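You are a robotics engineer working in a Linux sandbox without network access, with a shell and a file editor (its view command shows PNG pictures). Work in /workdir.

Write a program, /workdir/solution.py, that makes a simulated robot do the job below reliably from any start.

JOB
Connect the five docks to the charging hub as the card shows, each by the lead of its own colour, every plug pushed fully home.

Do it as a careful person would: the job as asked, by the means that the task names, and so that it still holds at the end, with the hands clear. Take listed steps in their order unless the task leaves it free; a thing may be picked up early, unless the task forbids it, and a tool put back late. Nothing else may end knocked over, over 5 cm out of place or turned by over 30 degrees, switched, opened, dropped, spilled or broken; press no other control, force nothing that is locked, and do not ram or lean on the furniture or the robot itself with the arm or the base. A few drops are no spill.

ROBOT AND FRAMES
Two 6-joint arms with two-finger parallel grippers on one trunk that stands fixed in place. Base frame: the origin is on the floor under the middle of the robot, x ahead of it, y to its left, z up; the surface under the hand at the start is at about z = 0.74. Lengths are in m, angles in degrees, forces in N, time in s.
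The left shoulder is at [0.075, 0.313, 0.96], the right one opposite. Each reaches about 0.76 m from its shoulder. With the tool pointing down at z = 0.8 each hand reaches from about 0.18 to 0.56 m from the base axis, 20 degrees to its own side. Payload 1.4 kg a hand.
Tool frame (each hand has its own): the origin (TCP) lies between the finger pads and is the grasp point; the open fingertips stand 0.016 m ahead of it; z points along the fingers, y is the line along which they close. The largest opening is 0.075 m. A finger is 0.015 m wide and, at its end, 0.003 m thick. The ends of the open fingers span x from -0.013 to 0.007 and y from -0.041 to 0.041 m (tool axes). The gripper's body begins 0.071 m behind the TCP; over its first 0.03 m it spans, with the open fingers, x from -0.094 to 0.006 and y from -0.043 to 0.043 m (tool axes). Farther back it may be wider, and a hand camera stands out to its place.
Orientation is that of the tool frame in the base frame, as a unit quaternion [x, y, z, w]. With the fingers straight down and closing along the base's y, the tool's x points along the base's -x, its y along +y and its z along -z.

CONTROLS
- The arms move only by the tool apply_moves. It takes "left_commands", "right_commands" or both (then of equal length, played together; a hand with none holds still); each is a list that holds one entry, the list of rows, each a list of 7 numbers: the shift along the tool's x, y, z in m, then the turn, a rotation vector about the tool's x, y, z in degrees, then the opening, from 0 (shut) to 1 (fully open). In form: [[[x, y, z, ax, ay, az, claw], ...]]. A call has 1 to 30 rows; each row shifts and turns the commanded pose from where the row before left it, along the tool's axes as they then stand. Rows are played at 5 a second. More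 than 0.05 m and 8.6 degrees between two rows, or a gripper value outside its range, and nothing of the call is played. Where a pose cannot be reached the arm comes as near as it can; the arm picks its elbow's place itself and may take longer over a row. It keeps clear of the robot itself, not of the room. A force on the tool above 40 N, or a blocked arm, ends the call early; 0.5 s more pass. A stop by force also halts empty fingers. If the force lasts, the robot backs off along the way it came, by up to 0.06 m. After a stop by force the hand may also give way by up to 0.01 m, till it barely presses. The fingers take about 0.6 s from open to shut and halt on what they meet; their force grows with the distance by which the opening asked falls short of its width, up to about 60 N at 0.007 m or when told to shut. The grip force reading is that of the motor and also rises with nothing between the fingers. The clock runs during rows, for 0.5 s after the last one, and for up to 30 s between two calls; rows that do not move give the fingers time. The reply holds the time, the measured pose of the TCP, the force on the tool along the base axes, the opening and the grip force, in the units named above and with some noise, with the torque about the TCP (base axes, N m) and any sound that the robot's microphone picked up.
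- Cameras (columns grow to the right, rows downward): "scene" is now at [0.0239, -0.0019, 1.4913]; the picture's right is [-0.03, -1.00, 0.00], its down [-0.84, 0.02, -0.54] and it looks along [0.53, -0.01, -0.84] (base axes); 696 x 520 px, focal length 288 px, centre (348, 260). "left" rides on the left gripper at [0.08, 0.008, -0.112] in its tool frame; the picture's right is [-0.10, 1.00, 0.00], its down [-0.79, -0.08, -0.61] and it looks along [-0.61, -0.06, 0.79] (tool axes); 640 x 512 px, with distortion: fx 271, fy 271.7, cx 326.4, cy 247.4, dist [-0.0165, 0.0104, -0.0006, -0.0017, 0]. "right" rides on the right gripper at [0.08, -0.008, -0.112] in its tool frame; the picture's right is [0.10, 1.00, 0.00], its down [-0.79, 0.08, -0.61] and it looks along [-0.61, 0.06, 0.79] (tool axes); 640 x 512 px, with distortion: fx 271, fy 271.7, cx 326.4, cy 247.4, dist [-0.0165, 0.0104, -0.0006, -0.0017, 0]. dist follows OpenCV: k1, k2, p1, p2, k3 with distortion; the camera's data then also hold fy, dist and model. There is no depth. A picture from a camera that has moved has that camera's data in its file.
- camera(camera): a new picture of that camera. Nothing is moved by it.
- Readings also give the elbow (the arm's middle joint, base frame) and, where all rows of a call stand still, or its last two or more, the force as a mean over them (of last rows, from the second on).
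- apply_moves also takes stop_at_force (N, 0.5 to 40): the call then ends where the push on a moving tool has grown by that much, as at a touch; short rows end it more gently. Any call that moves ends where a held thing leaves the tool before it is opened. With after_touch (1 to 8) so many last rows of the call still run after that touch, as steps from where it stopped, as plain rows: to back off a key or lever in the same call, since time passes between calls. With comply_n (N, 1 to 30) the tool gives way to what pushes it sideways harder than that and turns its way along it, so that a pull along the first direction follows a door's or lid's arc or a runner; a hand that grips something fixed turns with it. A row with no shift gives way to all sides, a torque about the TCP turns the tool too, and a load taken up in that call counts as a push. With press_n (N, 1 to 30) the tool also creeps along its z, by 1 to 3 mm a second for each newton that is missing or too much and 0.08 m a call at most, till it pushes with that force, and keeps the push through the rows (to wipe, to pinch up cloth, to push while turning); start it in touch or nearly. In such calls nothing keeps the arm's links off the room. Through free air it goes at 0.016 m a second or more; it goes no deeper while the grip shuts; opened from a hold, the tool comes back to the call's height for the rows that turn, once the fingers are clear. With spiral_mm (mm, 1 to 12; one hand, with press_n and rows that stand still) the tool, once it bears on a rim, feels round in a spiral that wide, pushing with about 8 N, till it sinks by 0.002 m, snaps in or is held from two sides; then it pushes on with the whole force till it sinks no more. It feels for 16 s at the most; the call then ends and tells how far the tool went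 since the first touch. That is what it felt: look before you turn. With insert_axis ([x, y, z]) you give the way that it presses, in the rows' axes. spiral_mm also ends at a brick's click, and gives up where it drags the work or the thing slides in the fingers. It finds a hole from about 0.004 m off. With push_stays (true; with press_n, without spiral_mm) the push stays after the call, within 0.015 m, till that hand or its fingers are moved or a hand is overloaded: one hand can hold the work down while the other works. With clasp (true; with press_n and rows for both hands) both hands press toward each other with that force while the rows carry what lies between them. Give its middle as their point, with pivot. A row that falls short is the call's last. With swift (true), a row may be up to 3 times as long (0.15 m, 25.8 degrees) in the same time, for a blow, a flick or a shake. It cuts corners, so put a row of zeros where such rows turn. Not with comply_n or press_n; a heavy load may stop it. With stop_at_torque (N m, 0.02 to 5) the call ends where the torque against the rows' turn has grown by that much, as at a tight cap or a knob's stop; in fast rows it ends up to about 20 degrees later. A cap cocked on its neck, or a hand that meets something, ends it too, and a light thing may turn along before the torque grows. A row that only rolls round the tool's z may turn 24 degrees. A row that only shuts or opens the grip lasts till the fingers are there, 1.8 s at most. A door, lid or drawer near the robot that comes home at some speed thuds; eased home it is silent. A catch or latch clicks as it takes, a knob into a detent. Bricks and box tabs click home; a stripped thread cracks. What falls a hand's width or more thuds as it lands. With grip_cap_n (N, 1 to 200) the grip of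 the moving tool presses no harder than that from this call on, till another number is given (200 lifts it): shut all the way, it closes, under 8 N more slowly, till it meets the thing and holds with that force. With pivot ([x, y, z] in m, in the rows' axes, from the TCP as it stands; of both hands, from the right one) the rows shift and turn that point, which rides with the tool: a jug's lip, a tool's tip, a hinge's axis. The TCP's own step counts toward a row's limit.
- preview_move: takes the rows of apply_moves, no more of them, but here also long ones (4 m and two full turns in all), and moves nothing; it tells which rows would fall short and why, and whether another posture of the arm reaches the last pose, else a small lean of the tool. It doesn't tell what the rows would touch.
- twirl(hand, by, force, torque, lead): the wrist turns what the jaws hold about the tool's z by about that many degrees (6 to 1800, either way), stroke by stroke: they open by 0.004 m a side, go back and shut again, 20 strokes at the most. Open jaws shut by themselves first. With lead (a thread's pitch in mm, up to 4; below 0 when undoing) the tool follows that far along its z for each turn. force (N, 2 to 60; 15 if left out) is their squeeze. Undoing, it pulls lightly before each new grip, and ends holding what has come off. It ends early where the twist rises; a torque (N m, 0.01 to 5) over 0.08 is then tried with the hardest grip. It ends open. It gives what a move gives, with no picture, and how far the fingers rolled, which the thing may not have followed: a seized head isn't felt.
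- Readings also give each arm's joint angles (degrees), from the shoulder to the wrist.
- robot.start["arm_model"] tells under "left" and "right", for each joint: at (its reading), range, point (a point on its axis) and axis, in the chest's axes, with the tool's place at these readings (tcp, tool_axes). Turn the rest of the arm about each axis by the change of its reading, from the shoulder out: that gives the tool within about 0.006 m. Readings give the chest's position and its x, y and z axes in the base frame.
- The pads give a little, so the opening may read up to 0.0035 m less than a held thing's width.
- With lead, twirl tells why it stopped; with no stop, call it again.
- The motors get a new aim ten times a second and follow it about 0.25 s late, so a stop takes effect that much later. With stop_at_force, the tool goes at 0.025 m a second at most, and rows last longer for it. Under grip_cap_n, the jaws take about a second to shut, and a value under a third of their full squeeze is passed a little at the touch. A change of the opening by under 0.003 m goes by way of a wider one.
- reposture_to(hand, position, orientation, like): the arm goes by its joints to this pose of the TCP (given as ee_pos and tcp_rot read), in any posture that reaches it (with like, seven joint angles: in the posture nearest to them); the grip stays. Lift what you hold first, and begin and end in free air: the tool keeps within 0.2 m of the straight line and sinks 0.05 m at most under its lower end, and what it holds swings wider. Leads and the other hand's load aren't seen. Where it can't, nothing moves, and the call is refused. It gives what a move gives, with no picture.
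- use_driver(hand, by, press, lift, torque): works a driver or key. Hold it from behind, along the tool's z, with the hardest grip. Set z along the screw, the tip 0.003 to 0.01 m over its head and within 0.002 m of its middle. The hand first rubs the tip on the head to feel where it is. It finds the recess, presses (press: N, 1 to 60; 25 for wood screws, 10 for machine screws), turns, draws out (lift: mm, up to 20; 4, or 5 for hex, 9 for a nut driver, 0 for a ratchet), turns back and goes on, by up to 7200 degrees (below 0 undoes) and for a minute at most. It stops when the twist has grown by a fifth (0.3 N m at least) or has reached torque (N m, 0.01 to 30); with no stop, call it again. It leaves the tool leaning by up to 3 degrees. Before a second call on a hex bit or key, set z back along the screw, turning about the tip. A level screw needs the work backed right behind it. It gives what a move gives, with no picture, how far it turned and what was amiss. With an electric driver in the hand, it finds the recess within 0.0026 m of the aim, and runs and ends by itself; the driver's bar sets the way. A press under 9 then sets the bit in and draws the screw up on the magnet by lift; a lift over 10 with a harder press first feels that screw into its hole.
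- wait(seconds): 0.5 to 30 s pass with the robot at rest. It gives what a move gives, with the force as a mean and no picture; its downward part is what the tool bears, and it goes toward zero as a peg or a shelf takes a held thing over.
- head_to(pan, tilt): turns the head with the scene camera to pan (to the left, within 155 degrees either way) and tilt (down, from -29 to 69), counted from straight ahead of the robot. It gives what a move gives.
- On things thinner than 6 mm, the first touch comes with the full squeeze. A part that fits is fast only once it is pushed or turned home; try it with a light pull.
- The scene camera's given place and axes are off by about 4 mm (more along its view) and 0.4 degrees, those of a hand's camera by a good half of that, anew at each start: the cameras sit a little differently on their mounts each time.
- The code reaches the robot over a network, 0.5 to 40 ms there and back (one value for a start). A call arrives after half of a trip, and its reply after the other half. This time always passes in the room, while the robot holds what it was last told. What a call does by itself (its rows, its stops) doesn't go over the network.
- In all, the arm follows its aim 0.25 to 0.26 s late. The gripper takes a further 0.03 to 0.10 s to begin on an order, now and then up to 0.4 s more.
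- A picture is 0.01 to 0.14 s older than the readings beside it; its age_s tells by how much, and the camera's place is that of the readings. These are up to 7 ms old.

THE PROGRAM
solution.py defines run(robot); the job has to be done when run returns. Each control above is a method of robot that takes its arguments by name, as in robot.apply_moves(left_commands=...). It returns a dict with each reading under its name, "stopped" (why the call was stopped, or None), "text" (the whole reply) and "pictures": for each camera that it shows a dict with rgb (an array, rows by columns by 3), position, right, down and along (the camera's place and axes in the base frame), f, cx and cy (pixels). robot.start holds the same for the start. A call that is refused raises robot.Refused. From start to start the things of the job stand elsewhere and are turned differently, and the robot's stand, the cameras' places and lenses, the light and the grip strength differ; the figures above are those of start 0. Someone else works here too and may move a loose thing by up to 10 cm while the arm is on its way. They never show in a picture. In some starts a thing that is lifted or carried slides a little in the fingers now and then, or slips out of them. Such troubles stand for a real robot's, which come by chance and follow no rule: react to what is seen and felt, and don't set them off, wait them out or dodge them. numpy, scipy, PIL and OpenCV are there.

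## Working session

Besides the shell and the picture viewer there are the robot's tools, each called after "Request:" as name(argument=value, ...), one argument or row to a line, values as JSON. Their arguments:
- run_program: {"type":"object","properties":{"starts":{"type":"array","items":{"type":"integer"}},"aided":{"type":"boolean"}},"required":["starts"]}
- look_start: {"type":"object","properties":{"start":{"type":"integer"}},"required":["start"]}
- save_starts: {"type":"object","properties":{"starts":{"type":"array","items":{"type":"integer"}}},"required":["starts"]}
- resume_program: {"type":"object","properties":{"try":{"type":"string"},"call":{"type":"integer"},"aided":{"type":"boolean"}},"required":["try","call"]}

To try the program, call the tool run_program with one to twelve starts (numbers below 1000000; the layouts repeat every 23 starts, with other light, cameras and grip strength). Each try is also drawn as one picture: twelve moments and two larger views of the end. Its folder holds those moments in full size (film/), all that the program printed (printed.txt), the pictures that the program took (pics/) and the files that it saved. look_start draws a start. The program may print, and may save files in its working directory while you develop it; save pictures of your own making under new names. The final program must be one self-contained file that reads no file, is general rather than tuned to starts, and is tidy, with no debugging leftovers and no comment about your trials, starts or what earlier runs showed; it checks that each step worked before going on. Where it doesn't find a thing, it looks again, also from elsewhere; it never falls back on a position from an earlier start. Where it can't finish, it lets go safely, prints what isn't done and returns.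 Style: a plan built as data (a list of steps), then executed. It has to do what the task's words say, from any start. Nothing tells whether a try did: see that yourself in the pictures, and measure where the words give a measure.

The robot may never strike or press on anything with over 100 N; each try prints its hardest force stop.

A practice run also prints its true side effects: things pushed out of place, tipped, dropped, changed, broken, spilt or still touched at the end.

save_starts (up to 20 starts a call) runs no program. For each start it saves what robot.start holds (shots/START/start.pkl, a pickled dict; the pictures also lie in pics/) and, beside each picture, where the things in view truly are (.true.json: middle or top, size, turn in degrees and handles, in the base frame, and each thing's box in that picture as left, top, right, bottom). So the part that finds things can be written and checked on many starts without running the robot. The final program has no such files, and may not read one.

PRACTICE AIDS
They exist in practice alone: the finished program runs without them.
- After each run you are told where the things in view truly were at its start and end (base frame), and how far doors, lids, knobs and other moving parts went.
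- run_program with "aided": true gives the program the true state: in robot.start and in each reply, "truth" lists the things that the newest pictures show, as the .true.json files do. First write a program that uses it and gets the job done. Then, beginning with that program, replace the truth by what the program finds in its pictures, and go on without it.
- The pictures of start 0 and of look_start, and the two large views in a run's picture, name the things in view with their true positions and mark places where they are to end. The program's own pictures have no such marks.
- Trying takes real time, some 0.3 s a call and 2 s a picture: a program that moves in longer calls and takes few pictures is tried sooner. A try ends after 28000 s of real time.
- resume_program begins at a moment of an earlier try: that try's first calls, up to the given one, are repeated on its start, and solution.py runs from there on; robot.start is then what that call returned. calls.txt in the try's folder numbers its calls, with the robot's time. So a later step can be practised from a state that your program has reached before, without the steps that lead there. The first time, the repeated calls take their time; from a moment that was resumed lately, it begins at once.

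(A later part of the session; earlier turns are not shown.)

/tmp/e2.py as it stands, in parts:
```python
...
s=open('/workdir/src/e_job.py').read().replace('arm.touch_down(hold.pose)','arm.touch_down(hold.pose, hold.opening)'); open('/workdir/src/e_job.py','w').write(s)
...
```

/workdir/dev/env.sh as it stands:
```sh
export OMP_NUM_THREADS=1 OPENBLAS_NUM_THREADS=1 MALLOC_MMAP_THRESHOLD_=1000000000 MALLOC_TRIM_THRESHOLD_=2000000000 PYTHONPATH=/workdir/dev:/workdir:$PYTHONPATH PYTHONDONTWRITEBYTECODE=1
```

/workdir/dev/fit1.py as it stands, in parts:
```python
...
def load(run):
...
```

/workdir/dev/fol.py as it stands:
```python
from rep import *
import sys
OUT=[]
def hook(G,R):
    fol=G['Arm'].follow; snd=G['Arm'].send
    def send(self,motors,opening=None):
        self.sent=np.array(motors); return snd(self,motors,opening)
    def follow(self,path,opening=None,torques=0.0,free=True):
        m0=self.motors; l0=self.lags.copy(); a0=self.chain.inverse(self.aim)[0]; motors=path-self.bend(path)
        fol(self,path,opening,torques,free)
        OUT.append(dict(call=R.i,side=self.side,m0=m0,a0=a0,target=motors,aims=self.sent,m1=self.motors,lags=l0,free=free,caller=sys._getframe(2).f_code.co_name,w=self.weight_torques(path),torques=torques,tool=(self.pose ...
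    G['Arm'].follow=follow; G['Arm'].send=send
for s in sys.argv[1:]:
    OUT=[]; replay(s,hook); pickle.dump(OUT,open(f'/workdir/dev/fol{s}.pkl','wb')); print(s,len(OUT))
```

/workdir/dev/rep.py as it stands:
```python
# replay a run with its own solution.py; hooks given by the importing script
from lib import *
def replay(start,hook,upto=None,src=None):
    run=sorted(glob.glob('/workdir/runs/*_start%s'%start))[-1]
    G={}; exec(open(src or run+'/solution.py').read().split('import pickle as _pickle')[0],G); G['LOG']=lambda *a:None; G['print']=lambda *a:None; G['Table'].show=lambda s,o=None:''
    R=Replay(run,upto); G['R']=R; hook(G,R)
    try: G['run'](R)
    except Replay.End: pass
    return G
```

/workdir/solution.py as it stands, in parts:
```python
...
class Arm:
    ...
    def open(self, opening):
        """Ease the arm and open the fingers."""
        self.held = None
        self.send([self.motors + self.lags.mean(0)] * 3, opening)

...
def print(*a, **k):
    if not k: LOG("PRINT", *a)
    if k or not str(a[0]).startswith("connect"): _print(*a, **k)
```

```bash
cd /workdir && . dev/env.sh && sed -i 's/OUT=\[\]; replay(s,hook)/OUT=[]; s,_,u=s.partition(":"); replay(s,hook,int(u) if u else None)/; s/motors=path-self.bend(path)/motors=path-self.bend(path); q0=self.q/; s/lags=l0,/lags=l0,q0=q0,q1=self.q,path=path,/' dev/fol.py && sed -i "s/open(src or run+'\/solution.py').read().split('import pickle as _pickle')\[0\]/open(src or run+'\/solution.py').read().split('import pickle as _pickle')[0].split('def _exp(')[0]/" dev/rep.py && cd dev && time python fol.py 127:140 && cat > a1.py <<'E'
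from lib import *
import sys
np.set_printoptions(precision=2,suppress=True,linewidth=230,formatter={'float':lambda v:'%5.2f'%v})
O=pickle.load(open('/workdir/dev/fol%s.pkl'%sys.argv[1],'rb'))
D=np.degrees
for o in O:
    if int(sys.argv[2])<=o['call']<=int(sys.argv[3]):
        a=o['aims']; e=o['q1']-o['path'][-1]
        print(o['call'],o['caller'][:6].ljust(6),'n%2d'%len(a),'want',D(o['path'][-1]-o['q0'])[:5],'lag',D(a[-1]-o['m1'])[:5],'err',D(e)[:5], (o['jac'][:3]@e*1000))
E
python a1.py 127 66 96;  python a1.py 127 126 138
```

```text
127 91
67 insert n29 want [54.96 13.85 -30.06 -4.75 44.09] lag [ 0.42  0.91 -0.69  0.37  0.63] err [-0.03  0.51 -0.15  0.36  0.01] [-1.10  1.96 -3.95]
69 line_u n 5 want [-1.93  5.33 -6.91  1.39 -1.45] lag [-0.43  1.41 -1.33  0.22 -0.86] err [ 0.08 -0.23  0.57  0.33  0.13] [-2.72  2.67 -0.93]
71 close_ n 4 want [-1.00  2.08 -4.14  1.23 -0.56] lag [-0.17  1.53 -1.68  0.83 -0.52] err [-0.28 -0.18  0.58 -0.44 -0.29] [ 0.85  1.94 -1.02]
72 line_u n 2 want [ 1.13 -1.62  2.90 -0.97  0.69] lag [ 0.54 -1.82  0.11 -0.89  1.01] err [-0.14  0.23  0.82  0.08 -0.36] [-3.43  4.40 -6.16]
73 line_u n 3 want [-0.71  1.57 -4.29  1.33 -0.04] lag [-0.24  2.04 -2.53  1.34 -0.35] err [-0.04 -0.58  1.11 -0.66  0.31] [ 0.04  1.90  0.27]
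74 line_u n 2 want [ 0.89 -1.22  2.36 -0.75  0.09] lag [ 0.11 -1.38 -0.24 -0.77  0.56] err [ 0.47 -0.34  0.71 -0.06 -0.13] [-5.11 -1.50 -0.45]
75 line_u n 3 want [-1.32  2.14 -4.19  1.47 -0.27] lag [-0.12  2.02 -2.75  1.34 -0.56] err [-0.22 -0.23  0.73 -0.26 -0.17] [-0.26  2.70 -1.47]
76 line_u n 2 want [ 1.07 -1.57  2.74 -1.14  0.57] lag [ 0.29 -1.25 -1.33  0.25  0.78] err [-0.03 -0.27  1.44 -1.05  0.06] [-1.36  2.48 -3.95]
77 line_u n 3 want [-0.82  2.07 -4.91  2.46 -0.46] lag [-0.09  2.41 -3.45  1.88 -0.76] err [-0.20 -0.50  1.20 -0.65  0.13] [ 0.16  3.39 -0.99]
78 insert n14 want [-0.83  2.99 -6.05  2.67 -0.40] lag [-0.02 -1.60 -0.74 -0.75 -0.15] err [ 0.25  0.19  0.39  0.54 -0.28] [-5.53  1.53 -4.17]
79 insert n 7 want [ 3.31 -9.08 12.42 -3.35  1.26] lag [ 0.35 -2.11  0.85 -0.17  0.48] err [-0.05  0.76 -1.10  0.69  0.31] [ 1.64  0.04 -1.57]
81 line_u n 5 want [-1.49  4.12 -3.60 -1.43 -0.33] lag [-0.46  1.61 -1.84 -0.44 -0.68] err [ 0.28  0.47 -0.23 -0.05 -0.04] [-1.98 -2.10 -2.98]
83 close_ n 4 want [-1.22  1.11 -2.72  1.06 -0.43] lag [-0.17  1.15 -1.26  0.59 -0.45] err [-0.24  0.67 -0.65  0.71 -0.24] [ 0.04  2.41 -3.35]
84 line_u n 2 want [ 1.09 -2.45  4.10 -2.11  0.64] lag [ 0.02 -1.91  0.42 -0.85  0.41] err [ 0.45  0.10  0.04  0.38  0.20] [-4.03 -0.86 -1.28]
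85 line_u n 3 want [-1.30  1.69 -3.49  1.02 -0.60] lag [-0.24  0.88 -1.11  0.72 -0.93] err [-0.03  0.54 -0.37  0.17  0.37] [ 0.69  1.09 -3.03]
86 line_u n 2 want [ 0.88 -2.33  3.83 -1.57  0.03] lag [ 0.39 -1.94  0.62 -1.07 -0.04] err [-0.24  0.09 -0.15  0.38  0.04] [ 1.01  2.48 -0.31]
87 line_u n 3 want [-0.61  1.70 -3.30  1.02 -0.44] lag [-0.20  1.45 -1.62  1.01 -0.71] err [-0.09 -0.32  0.38 -0.19 -0.07] [ 0.32  0.73  1.12]
88 line_u n 2 want [ 0.94 -1.46  3.07 -1.21  0.47] lag [ 0.17 -1.81  0.19 -0.88  0.51] err [ 0.20 -0.07  0.39 -0.01  0.01] [-2.54  0.26 -1.32]
89 line_u n 3 want [-1.05  1.85 -3.85  1.41 -0.41] lag [-0.32  1.05 -1.00  0.40 -0.67] err [ 0.09  0.29 -0.43  0.54 -0.07] [-1.35 -0.06 -0.91]
90 insert n14 want [-1.12  2.19 -4.40  1.48 -0.21] lag [-0.26 -1.73  0.17 -1.35 -0.32] err [ 0.54 -0.13  0.23  0.48 -0.13] [-5.81 -1.65 -0.39]
91 insert n 7 want [ 3.03 -8.84 12.37 -3.00  1.13] lag [ 0.49 -2.42  1.54 -0.01  0.66] err [-0.24  0.67 -1.10  0.69 -0.10] [ 2.19 -0.05 -0.89]
93 line_u n 4 want [-1.32  3.98 -3.83 -0.86  0.09] lag [-0.29  1.10 -0.70 -0.90  0.41] err [-0.01  0.12 -0.42  0.06 -0.10] [ 0.95 -1.60  0.90]
95 close_ n 4 want [-0.89  1.57 -2.76  1.11 -0.23] lag [-0.11  1.03 -0.37  0.08 -0.43] err [-0.28  0.15 -0.50  0.25 -0.26] [ 2.08  0.70  0.87]
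96 insert n14 want [-0.76  2.34 -4.34  1.77 -0.03] lag [ 0.17 -2.01  0.66 -0.00 -0.32] err [ 0.02 -0.14  0.44 -0.86  0.29] [ 1.63 -0.73 -0.23]
127 insert n19 want [31.35 23.47 -45.11 14.26 41.94] lag [ 0.37  1.16 -0.82  0.22  0.61] err [ 0.05  0.29 -0.01  0.37  0.10] [-1.61  1.71 -2.59]
129 line_u n 5 want [-1.42  3.36 -1.64 -4.16  0.62] lag [-0.25  1.58 -1.11 -0.89  0.69] err [-0.04 -0.27  0.29 -0.00 -0.04] [-0.39  1.02  0.87]
131 close_ n 4 want [-0.90  1.67 -2.92  0.93 -0.24] lag [-0.15  1.73 -1.68  0.59 -0.67] err [-0.18 -0.23  0.68 -0.17 -0.07] [-0.79  2.73 -1.21]
132 line_u n 2 want [ 1.06 -1.19  2.00 -0.79  0.47] lag [ 0.55 -1.78  0.87 -1.50  0.93] err [-0.16  0.31  0.00  0.62 -0.25] [-1.94  3.23 -3.26]
133 line_u n 3 want [-0.72  1.12 -2.68  0.33 -0.15] lag [ 0.05  1.17 -0.40 -0.00 -0.58] err [-0.42  0.47 -0.99  0.57 -0.02] [ 4.00  1.34  0.35]
134 line_u n 2 want [ 1.30 -1.89  3.66 -1.53  0.42] lag [ 0.28 -1.21  0.00 -1.10  0.82] err [ 0.20 -0.44  0.88 -0.12  0.01] [-3.52  1.16 -0.47]
135 line_u n 3 want [-1.08  1.86 -3.55  1.07 -0.41] lag [-0.10  0.82 -0.32 -0.35 -0.66] err [-0.07  0.55 -0.48  0.66 -0.03] [-0.71  1.54 -2.93]
136 line_u n 2 want [ 0.95 -1.97  3.15 -1.61  0.44] lag [ 0.16 -2.10  1.09 -1.57  0.67] err [ 0.26  0.72 -0.71  0.46  0.15] [-1.23 -1.53 -2.97]
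137 line_u n 3 want [-1.14  0.70 -1.96  0.50 -0.55] lag [-0.52  1.08 -0.96  0.26 -0.92] err [ 0.42 -0.02  0.43 -0.31  0.25] [-2.95 -1.38 -1.56]
138 insert n14 want [-1.48  1.92 -4.02  1.65 -0.60] lag [-0.10 -1.65  0.69 -2.07  0.20] err [ 0.31 -0.18  0.14  0.71 -0.68] [-5.48 -0.99 -0.05]
real	0m44.662s
user	0m35.987s
sys	0m4.497s
```

```bash
cd /workdir; ls; ls src dev; wc -l src/*.py; cat dev/build.sh dev/env.sh dev/wrap.py
```

```text
__pycache__
dev
old
pics
runs
shots
solution.py
src
start0
dev:
a1.py
a2.py
aims.py
base.py
body.py
brief.sh
build.sh
c1.py
creep.py
dry.py
env.sh
exp1.py
exp2.py
exp3.py
exp4.py
exp5.py
fake.py
fit1.py
fit2.py
fit3.py
fit4.py
fol.py
fol117.pkl
fol122.pkl
fol125.pkl
fol127.pkl
fric.py
fric2.py
front.npy
kin.py
lib.py
m0.png
m1.png
m2.png
m3.png
mont.py
poses.pkl
pushes.py
rep.py
sets.py
sheet.py
show.py
sub.py
t1.py
t2.py
t3.py
t4.py
t5.py
t6.py
t7.py
t8.py
truth.py
u1.py
u2.py
u3.py
u4.py
u5.py
u6.py
u7.py
v.png
v006.pkl
vis.py
w1.py
w2.py
w3.py
wrap.py

src:
a_geom.py
b_view.py
b_wcard.py
b_xleads.py
c_arm.py
d_plan.py
e_job.py
  230 src/a_geom.py
  285 src/b_view.py
   67 src/b_wcard.py
  260 src/b_xleads.py
  405 src/c_arm.py
  181 src/d_plan.py
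  374 src/e_job.py
 1802 total
cd /workdir; cat src/*.py dev/wrap.py > solution.py; python -m pyflakes solution.py 2>/dev/null; python -c "import ast;ast.parse(open('solution.py').read())"
export OMP_NUM_THREADS=1 OPENBLAS_NUM_THREADS=1 MALLOC_MMAP_THRESHOLD_=1000000000 MALLOC_TRIM_THRESHOLD_=2000000000 PYTHONPATH=/workdir/dev:/workdir:$PYTHONPATH PYTHONDONTWRITEBYTECODE=1

import pickle as _pickle, time as _time, traceback as _tb
_LOGF = open("log.txt", "w")
_CALLS = []
_CAP = 330
_CLOCK = [0]
np.set_printoptions(linewidth=220, suppress=True, precision=4)

def LOG(*a):
    print("[%d %.0f]" % (len(_CALLS), _CLOCK[0]), *a, file=_LOGF, flush=True)

class _Rec:
    def __init__(s, robot):
        s._r = robot; s.start = robot.start; s.Refused = robot.Refused
        s._f = open("calls.pkl", "wb"); _pickle.dump(robot.start, s._f)
    def __getattr__(s, name):
        def f(**kw):
            r = getattr(s._r, name)(**kw)
            c = dict(r); c["pictures"] = {k: {a: b for a, b in p.items() if a != "rgb"} for k, p in r.get("pictures", {}).items()}
            _CLOCK[0] = r.get("clock", _CLOCK[0]); _CALLS.append(name); _pickle.dump((name, kw, c), s._f); s._f.flush()
            extra = [l for l in r["text"].split("\n") if not l.startswith(("left_", "right_", "chest", "head pan", "clock", "taken", "left joints", "right joints", "stops so far", "heard", "stopped in"))]
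            if r.get("stopped") or extra: LOG("   !!", name, (r.get("stopped") or "")[:70], [e[:110] for e in extra])
            for l in r["text"].split("\n"):
                if l.startswith("heard"): LOG("   ", l)
            if r.get("clock", 0) > _CAP: raise KeyboardInterrupt
            if "truth" in r and r["truth"]: s.truth = {t["name"]: t for t in r["truth"]}
            return r
        return f

_run = run
def run(robot):
    t = _time.time(); c = _time.process_time()
    try:
        _run(_Rec(robot))
    except KeyboardInterrupt:
        print("CAPPED")
    except Exception:
        LOG(_tb.format_exc()); print("CRASH", _tb.format_exc()[-400:])
    LOG("real %.0f cpu %.0f" % (_time.time() - t, _time.process_time() - c))

_VIEWS = open("views.pkl", "wb")
_look = Arm.look
def _look2(self):
    v = _look(self)
    _pickle.dump(dict(call=len(_CALLS), n=sum(c == "camera" for c in _CALLS), side=self.side, camera=(v.camera.p, v.camera.R), tool=(v.tool.p, v.tool.R), mount=(self.mount.p, self.mount.R), gap=self.gap, fixed=v.fixed), _VIEWS); _VIEWS.flush()
    return v
Arm.look = _look2

def _show(self, only=None):
    return " ".join("%s%s%s%.0f(%.0f,%.0f,z%.0f,a%.0f)" % (c[0], p.kind[0], "S" * bool(p.on_side), p.fit * 100, *(p.pose.p * 1000), np.degrees(p.pose.yaw)) for c, ps in self.plugs.items() for p in ps if only in (None, c))
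Table.show = _show
_print = print
def print(*a, **k):
    if not k: LOG("PRINT", *a)
    if k or not str(a[0]).startswith("connect"): _print(*a, **k)
```

```bash
cd /workdir; cat src/c_arm.py
```

```text
# ---------------------------------------------------------------- arms

# Friction leaves a joint behind its aim by PLAY, and by DRAG for each N m that it carries.
PLAY = np.radians([0.36, 0.39, 0.39, 0.65, 0.74, 0.78])
DRAG = np.radians([0, 0.1, 0.1, 0.24, 0, 0])
BACKLASH = np.radians([0.15, 0.08, 0.01, 0.02, 0.03, 0.05])
STIFFNESS = np.array([80.0, 80.0, 80.0, 10.0, 10.0, 10.0])
POSE_SCATTER = np.r_[[0.0009] * 3, [0.0045] * 3]
SIDE_LANE = {"left": 0.46, "right": -0.38}
# The plate that the arms stand on, as a box in the base frame.
PLATFORM = (np.array([[-1, -1, -1]]), np.array([[0.152, 1, 0.855]]), 0)

# Spheres (x, y, z, radius) in the tool's frame that cover the gripper's body, its motor and the camera.
HAND_SPHERES = np.array([(x, y, z, 0.012) for x in (-0.084, -0.044, -0.004) for y in (-0.033, 0, 0.033)
                         for z in (-0.078, -0.098)]
                        + [(-0.044, 0, -0.125, 0.04), (-0.044, 0, -0.166, 0.042), (0.04, 0, -0.13, 0.016),
                           (0.085, 0, -0.118, 0.028)])
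# Points along the outer edges of a finger when the gripper is shut.
FINGER_POINTS = np.array([(x, y, z) for z, y, front in ((0.016, 0.003, -0.013), (0.004, 0.006, -0.02), (-0.008, 0.009, -0.028),
                                                        (-0.025, 0.014, -0.038), (-0.06, 0.025, -0.06))
                          for x in (0.007, front)])
FRONT_CORNER, REAR_CORNER = np.array([-0.013, 0, 0.016]), np.array([0.007, 0, 0.016])


def obstacles(table):
    """What the arms keep clear of, as boxes (low, high) with a padding."""
    found = [(low, high, 0) for low, high in station_boxes().values()]
    found += [((0.079, y, 0), (0.079, y, 0.24), 0.027) for y in DOCK_Y.values()]
    found += [((-1, WALL_Y, -1), (1, 1, 0.22), 0), ((-1, WALL_Y + 0.04, -1), (1, 1, 1), 0)]
    card = table.card.pose_at(table.card.place)(Card.OUTLINE)
    found += [(card.min(0), card.max(0) + [0.05, 0, 0], 0.005)]
    found += [(plug.pose.p - [0.022, 0, 0], plug.pose.p, 0.009) for plug in table.seated.values()]
    return [np.array(part, float) for part in zip(*found)]


def distance_to(points, low, high, padding):
    """From each point to the nearest of the boxes."""
    outside = np.maximum(low - points[..., None, :], points[..., None, :] - high)
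    return (np.linalg.norm(np.maximum(outside, 0), axis=-1) + np.minimum(outside.max(-1), 0) - padding).min(-1)


class Setback(Exception):
    """A step that did not work."""


class Calibration:
    """Running estimate of how the true hands differ from their readings.

    Unknowns: the shift and turn of the robot's base, and for each arm six joint offsets and four sags."""

    def __init__(self, station):
        self.station = station
        spread = np.radians([0.7, 1.5, 1.5, 1.7, 1.7, 1.7, 0.06, 0.06, 0.3, 0.3])
        self.cov = np.diag(np.r_[0.007, 0.007, 0.001, 0.006, spread, spread] ** 2)
        self.mean = np.r_[np.zeros(4), np.tile(np.radians([0, 0, 0, 0, 0, 0, 0.1, 0.06, 0.25, 0.2]), 2)]

    @property
    def base(self):
        """The robot's base in the station's frame."""
        return Pose(self.mean[:3], about(2, self.mean[3])) * self.station.inv()

    def update(self, basis, twist, info):
        """Take in a twist from the expected pose to the seen one; info is the inverse of its covariance."""
        noise = np.linalg.inv(info + 1e-3 * np.eye(6)) + np.diag(POSE_SCATTER ** 2)
        gain = self.cov @ basis.T @ np.linalg.inv(basis @ self.cov @ basis.T + noise)
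        self.mean = self.mean + gain @ twist
        self.cov = self.cov - gain @ basis @ self.cov
        self.cov = (self.cov + self.cov.T) / 2


class Arm:
    """One arm. Poses are true ones in the station's frame; q are true joint angles."""

    def __init__(self, rig, side):
        start = rig.robot.start
        self.rig, self.side = rig, side
        self.sign = 1 if side == "left" else -1
        self.share = slice(4, 14) if side == "left" else slice(14, 24)
        self.chain = Chain(start["arm_model"][side], Pose(start["chest position"], np.array(start["chest axes"]).T))
        self.aim = self.read()
        self.opening = 0.075
        self.mount = self.aim.inv() * View(start["pictures"][side]).camera
        self.aim_known = True
        self.lags = np.zeros((2, 6))
        self.last_fix = (Pose(), np.zeros(6))
        self.held = None

    # Readings and what they mean

    def reading(self, name):
        return self.rig.state[f"{self.side}_{name}"]

    def read(self):
        return Pose(self.reading("ee_pos"), Rotation.from_quat(self.reading("tcp_rot")).as_matrix())

    @property
    def gap(self):
        return self.reading("finger_gap")

    @property
    def motors(self):
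        return self.chain.inverse(self.read())[0]

    @property
    def q(self):
        motors = self.motors
        pull = self.chain.inverse(self.aim)[0] - motors
        return motors + self.bend(motors) - BACKLASH * np.clip(pull / 0.005, -1, 1)

    def weight_torques(self, q):
        tool, jac, joints = self.chain.forward(q)
        j = np.moveaxis(joints, -2, 0)
        loads = [(2, (j[1] + j[2]) / 2, 9), (3, (j[2] + j[3]) / 2, 9), (4, j[4], 4), (5, j[5], 3.5),
                 (6, tool([-0.04, 0, -0.09]), 7)]
        axes = np.swapaxes(jac[..., 3:, :], -1, -2)
        return sum((np.cross(place[..., None, :] - joints, -weight * UP) * axes).sum(-1) * (np.arange(6) < count)
                   for count, place, weight in loads)

    def bend(self, q):
        """By how much the true joint angles exceed the motors' ones."""
        own = self.rig.calibration.mean[self.share]
        return own[:6] + self.weight_torques(q) * np.r_[0, own[6:], 0]

    def remainder(self, tool):
        """What the last picture showed beyond the calibration; it holds near where it was taken."""
        pose, twist = self.last_fix
        apart = pose.twist_to(tool) * Chain.SCALE
        return twist * np.exp(-(apart ** 2).sum(-1, keepdims=True) / 0.08 ** 2)

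    def pose(self, q=None):
        tool = self.rig.calibration.base * self.chain.forward(self.q if q is None else q)[0]
        return tool.moved(self.remainder(tool))

    def solve(self, goal):
        """Joint angles that put the tool at the goal, and how far they stay from their limits."""
        return self.chain.inverse(self.rig.calibration.base.inv() * goal.moved(-self.remainder(goal)))

    def within_reach(self, pose):
        """The pose, with the fingers leaning away from the shoulder as far as it takes to reach it."""
        away = pose.p - self.rig.calibration.base(self.chain.points[0])
        turn = rotvec(hand_axes(np.arctan2(away[1], away[0]), np.radians(55)) @ pose.R.T)
        options = pose.moved(np.linspace(0, 1, 21)[:, None] * np.r_[0, 0, 0, turn])
        return options[np.minimum(self.solve(options)[1], 0.1).argmax()]

    def clearance(self, q, gap):
        """How far the fingers, and how far the rest of the arm, keep from the station and the room."""
        base, room = self.rig.calibration.base, obstacles(self.rig.table)
        tool, _, joints = self.chain.forward(np.atleast_2d(q))
        tool, j = base * tool, base(np.moveaxis(joints, -2, 0))
        links = np.array([j[2] + share * (j[3] - j[2]) for share in (0.2, 0.4, 0.6, 0.8, 1)] + [j[4]])
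        centres = np.vstack([tool(HAND_SPHERES[:, None, :3]), links])
        radii = np.r_[HAND_SPHERES[:, 3], np.full(len(links), 0.045)][:, None]
        body = (np.min([distance_to(centres, *room), distance_to(base.local(centres), *PLATFORM), centres[..., 2]], 0)
                - radii).min(0)
        finger = FINGER_POINTS[:, None] + vectors(0, np.atleast_1d(gap) / 2, 0)
        points = [tool(finger), tool(finger * [1, -1, 1])]
        if self.held:
            points.append(tool(self.held.pose([(0.024, 0, 0), (-0.025, 0, 0)])[:, None]))
        return distance_to(np.vstack(points), *room).min(0), body

    def ease(self, goals, gap, room=0.002):
        """How easily the hand takes each of these poses, from 0 (not at all) to 1."""
        q, margin = self.solve(goals)
        ease, gap = np.clip(margin / 0.25 - 0.15, 0, 1), np.broadcast_to(gap, margin.shape)
        reached = np.nonzero(ease)[0]
        for part in np.split(reached, np.arange(100, len(reached), 100)):
            if len(part):
                fingers, body = self.clearance(q[part], gap[part])
                ease[part] = np.clip(np.minimum((fingers - room) / 0.008, (body - 0.008) / 0.02), 0, ease[part])
        return ease

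    # Moving

    def send(self, motors, opening=None):
        """Command these motor angles one after the other. False if the robot cut the move short."""
        self.opening = self.opening if opening is None else float(np.clip(opening, 0, 0.075))
        aims, last = [], self.aim
        for q in motors:
            aim = self.chain.forward(q)[0]
            twist = last.twist_to(aim)
            count = int(np.ceil(max(np.linalg.norm(twist[:3]) / 0.048, np.linalg.norm(twist[3:]) / 0.148, 1e-6)))
            aims += [last.moved(twist * (i + 1) / count) for i in range(count)]
            last = aim
        for first in range(0, len(aims), 30):
            rows = []
            for aim in aims[first:first + 30]:
                step = self.aim.inv() * aim
                rows.append([float(v) for v in (*step.p, *np.degrees(rotvec(step.R)), self.opening / 0.075)])
                self.aim = aim
            reply = self.rig.call("apply_moves", **{f"{self.side}_commands": [rows]})
            if reply["stopped"] or "out of reach" in reply["text"]:
                self.aim, self.aim_known = self.read(), False
                return False
        return True

    def regain_aim(self):
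        """After a stop the commanded pose is only roughly known; a move to a given pose makes it exact again."""
        if not self.aim_known:
            base = self.rig.calibration.base
            goal = base.inv() * self.within_reach(base * self.read().shifted(0.03 * UP))
            try:
                self.rig.call("reposture_to", hand=self.side, position=goal.p.tolist(),
                              orientation=Rotation.from_matrix(goal.R).as_quat().tolist(), like=self.reading("joint angles"))
                self.aim, self.aim_known = goal, True
            except self.rig.robot.Refused:
                pass

    def follow(self, path, opening=None, torques=0.0, free=True):
        """Move along joint angles, leading each joint by its friction and by the torques it is to exert.

        Where the move is free of contact, what each joint falls short is learnt for the next moves."""
        start, before = self.q, self.motors
        self.lags *= np.exp(-np.abs(path - start).max() / 2)
        ways = [np.zeros(6)]
        for step in np.diff(np.vstack([start, path]), axis=0):
            ways.append(np.clip(ways[-1] + step / 0.003, -1, 1))
        ways = np.array(ways[1:])
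        shares = (1 + np.multiply.outer([-1, 1], ways)) / 2
        lead = ways * (PLAY + DRAG * np.abs(self.weight_torques(path))) + (shares * self.lags[:, None]).sum(0)
        motors = path - self.bend(path) + ways * BACKLASH
        aims = np.clip(motors + lead + torques / STIFFNESS, *(self.chain.limits + [0.005, -0.005]).T)
        arrived = self.send([*aims, aims[-1]], opening)
        if free and not arrived:
            raise Setback(f"the {self.side} arm stopped short: {self.rig.state['stopped'] or 'out of reach'}")
        if free:
            short = motors[-1] - self.motors
            telling = (short * ways[-1] > 0) | (np.abs(self.motors - before) > 0.002)
            self.lags = np.clip(self.lags + 0.6 * shares[:, -1] * short * telling, -0.025, 0.025)

    def lines(self, q, goals, step):
        """Joint angles along straight lines from q through the goals, slowing down at the end."""
        path = [q]
        for goal in goals:
            q, end = path[-1], self.solve(goal)[0]
            start = self.pose(q).p
            count = int(np.ceil(max(np.linalg.norm(goal.p - start) / step, np.abs(end - q).max() / 0.13, 1e-6)))
            shares = np.r_[np.arange(1, count), [count - 0.3] * (goal is goals[-1]), count][:, None] / count
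            path += list(self.solve(Pose(start + shares * (goal.p - start), self.pose(q + shares * (end - q)).R))[0])
        return np.array(path[1:])

    def go(self, *goals, opening=None, step=0.012, free=True):
        """Move in straight lines through the goals."""
        self.follow(self.lines(self.q, goals, step), opening, free=free)

    def close_in(self, goal, offset, tolerance):
        """Go by way of goal + offset to the goal; while it is missed sideways, take a new run-up with every joint."""
        self.go(goal.shifted(offset), goal)
        for _ in range(3):
            LOG("   close", ((self.pose().p - goal.p) * 1000).round(1))
            if np.linalg.norm(np.cross(self.pose().p - goal.p, unit(offset))) < tolerance:
                return
            q = self.solve(goal)[0]
            run = q - self.solve(goal.shifted(offset))[0]
            run = np.copysign(np.maximum(np.abs(run), 0.007), run)
            self.follow(np.array([q - run]))
            self.follow(np.array([q - 0.3 * run, q]))
        LOG("   close!", ((self.pose().p - goal.p) * 1000).round(1))

    def touch_down(self, goal, opening):
        """Lower the open fingers at the goal until they lie on the table."""
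        self.opening = opening
        self.close_in(goal.shifted(0.005 * UP), 0.015 * UP, 0.003)
        for depth in np.arange(0.008, 0.035, 0.006):
            self.go(goal.shifted(-depth * UP), free=False)
            LOG("   down", depth, ((self.pose().p - goal.p) * 1000).round(1))
            if self.pose().p[2] > goal.p[2] - depth + 0.0045:
                break
        height = self.pose()(REAR_CORNER)[2]
        if height < -0.003:
            self.take_fix(self.pose().shifted(-height * UP), np.diag(np.r_[UP, 0, 0, 0]) / 0.001 ** 2)

    def routes(self, q, goal, lift):
        """Ways from q to the goal, as lists of poses: straight, or by the lanes before and beside the station."""
        start = self.pose(q)
        height = max(start.p[2], goal.p[2], lift * (np.linalg.norm((goal.p - start.p)[:2]) > 0.04))
        lane, front = SIDE_LANE[self.side], -0.11

        def entry(end):
            x, y, _ = end.p
            return Pose([x, lane, height] if x > 0.02 else [min(x, front), y, height], end.R)

        rise, fall = (Pose([*end.p[:2], height], end.R) for end in (start, goal))
        corner = Pose([front, lane, height], self.pose((q + self.solve(goal)[0]) / 2).R)
        if min(start.p[2], goal.p[2]) >= lift:
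            yield [goal]
        for chosen in zip(*combinations(*[(False, True)] * 3)):
            vias = [rise] + [via for via, wanted in zip((entry(start), corner, entry(goal)), chosen) if wanted] + [fall]
            yield [self.within_reach(via) for via in vias
                   if min(np.linalg.norm(via.p - end.p) for end in (start, goal)) > 0.008] + [goal]

    def route(self, q, goal, gap, step, lift):
        """The shortest way to the goal that keeps clear, as joint angles."""
        best, least = None, np.inf
        for poses in self.routes(q, goal, lift):
            path = np.vstack([q, self.lines(q, poses, step)])
            places = self.pose(path).p
            fingers, body = self.clearance(path, gap)
            room = np.minimum(np.minimum(fingers, places[:, 2] - 0.016) + 0.008, body)
            wanted = np.minimum(*[room[i] + 0.15 * np.linalg.norm(places - places[i], axis=1) for i in (0, -1)])
            cramped = (np.minimum(wanted, 0.03) - room).max()
            if room.min() > min(room[0], room[-1], 0.008) - 0.004 and len(path) + 1500 * cramped < least:
                best, least = path[1:], len(path) + 1500 * cramped
                if cramped < 0.002:
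                    break
        if best is None:
            raise Setback(f"the {self.side} arm finds no clear way to {goal.p.round(2)}")
        return best

    def travel(self, *goals, opening=None, step=0.04, lift=0.1):
        """Move through the goals by ways that keep clear; long ways run at the height lift or above."""
        path = [self.q]
        for goal in goals:
            path += list(self.route(path[-1], self.within_reach(goal), max(self.opening, opening or 0, self.gap), step, lift))
        self.follow(np.array(path[1:]), opening)

    def close(self, opening=0.0):
        """Shut the fingers without easing the arm."""
        self.send([self.chain.inverse(self.aim)[0]] * 3, opening)

    def open(self, opening):
        """Ease the arm and open the fingers."""
        self.held = None
        self.send([self.motors + self.lags.mean(0)] * 3, opening)

    def park(self):
        """Take the hand up and to its own side, with the fingers open."""
        goal = Pose([0.24, self.sign * 0.42, 1.0], hand_axes(0, 0))
        if self.rig.table:
            self.travel(self.rig.calibration.base * goal, opening=0.075)
        else:
            start, end = self.motors, self.chain.inverse(goal)[0]
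            self.send([*np.linspace(start, end, int(np.abs(end - start).max() / 0.12) + 2)[1:], end], 0.075)

    # Looking

    def look(self):
        """A picture whose camera pose is refined on the station where that is in view."""
        view = View(self.rig.call("camera", camera=self.side)["pictures"][self.side])
        view.blocked = gripper_mask(view, self.mount, self.gap, 4)
        view.fixed = self.refine(view)
        view.tool = self.pose()
        view.camera = view.tool * self.mount
        return view

    def expected(self):
        """The tool's pose by the calibration alone, and how it changes with each of that one's unknowns."""
        calibration, q = self.rig.calibration, self.q
        tool, jac, _ = self.chain.forward(q)
        tool, jac = calibration.base * tool, np.kron(np.eye(2), calibration.base.R) @ jac
        basis = np.zeros((6, len(calibration.mean)))
        basis[:3, :3], basis[:, 3] = np.eye(3), np.r_[np.cross(UP, tool.p), UP]
        basis[:, self.share] = np.c_[jac, (jac * self.weight_torques(q))[:, 1:5]]
        return tool, basis

    def take_fix(self, pose, info, pulled=0.0):
        """Learn that the tool is at this pose; 'pulled' is the twist by which a prior has held it back."""
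        tool, basis = self.expected()
        self.rig.calibration.update(basis, tool.twist_to(pose) + pulled, info)
        now = self.expected()[0]
        self.last_fix = (now, now.twist_to(pose))

    def refine(self, view):
        tool, basis = self.expected()
        cov = basis @ self.rig.calibration.cov @ basis.T + np.diag((1.5 * POSE_SCATTER) ** 2)
        prior = np.linalg.inv(cov)

        def camera_of(x):
            return tool.moved(x) * self.mount

        x, reaches = np.zeros(6), (8, 5, 3, 2)
        if np.sqrt(np.diag(cov)[:3].max()) > 0.005:
            turns = [np.radians([0, 0, 0, a, b, c]) for a in range(-6, 7, 2) for b in (-4, 0, 4) for c in (-4, 0, 4)]
            shifts = np.stack(combinations(np.arange(-36, 37, 2), np.arange(-40, 41, 2)), -1)
            scores = dock_overlap(view, [camera_of(turn) for turn in turns], shifts)
            turn, shift = np.unravel_index(scores.argmax(), scores.shape)
            camera = camera_of(turns[turn])
            x = turns[turn].copy()
            x[:3] = camera.R[:, :2] @ shifts[shift] * camera.p[0] / camera.R[0, 2] / view.lens[0, 0]
            reaches = (12, 8, 5, 3, 2)
        x, info, agree = fit_station(view, camera_of, x, prior, reaches)
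        LOG("fix", self.side, agree, (x[:3] * 1000).round(1), np.degrees(x[3:]).round(2), "chi %.1f" % (x @ prior @ x))
        if agree < 40 or x @ prior @ x > 40:
            return False
        self.take_fix(tool.moved(x), info, np.linalg.solve(info + 1e-3 * np.eye(6), prior @ x))
        return True


class Rig:
    """The robot with its latest readings, and how many plugs it has heard snap in and pop out."""

    def __init__(self, robot):
        self.robot, self.state, self.snaps, self.pops = robot, robot.start, 0, 0
        self.calibration = self.table = self.active = None
        self.arms = {side: Arm(self, side) for side in ("left", "right")}

    def call(self, name, **arguments):
        reply = getattr(self.robot, name)(**arguments)
        if "left_ee_pos" in reply:
            self.state = reply
        heard = " ".join(line for line in reply["text"].splitlines() if line.startswith("heard"))
        self.snaps += heard.count("snap")
        self.pops += heard.count("pop")
        return reply
```

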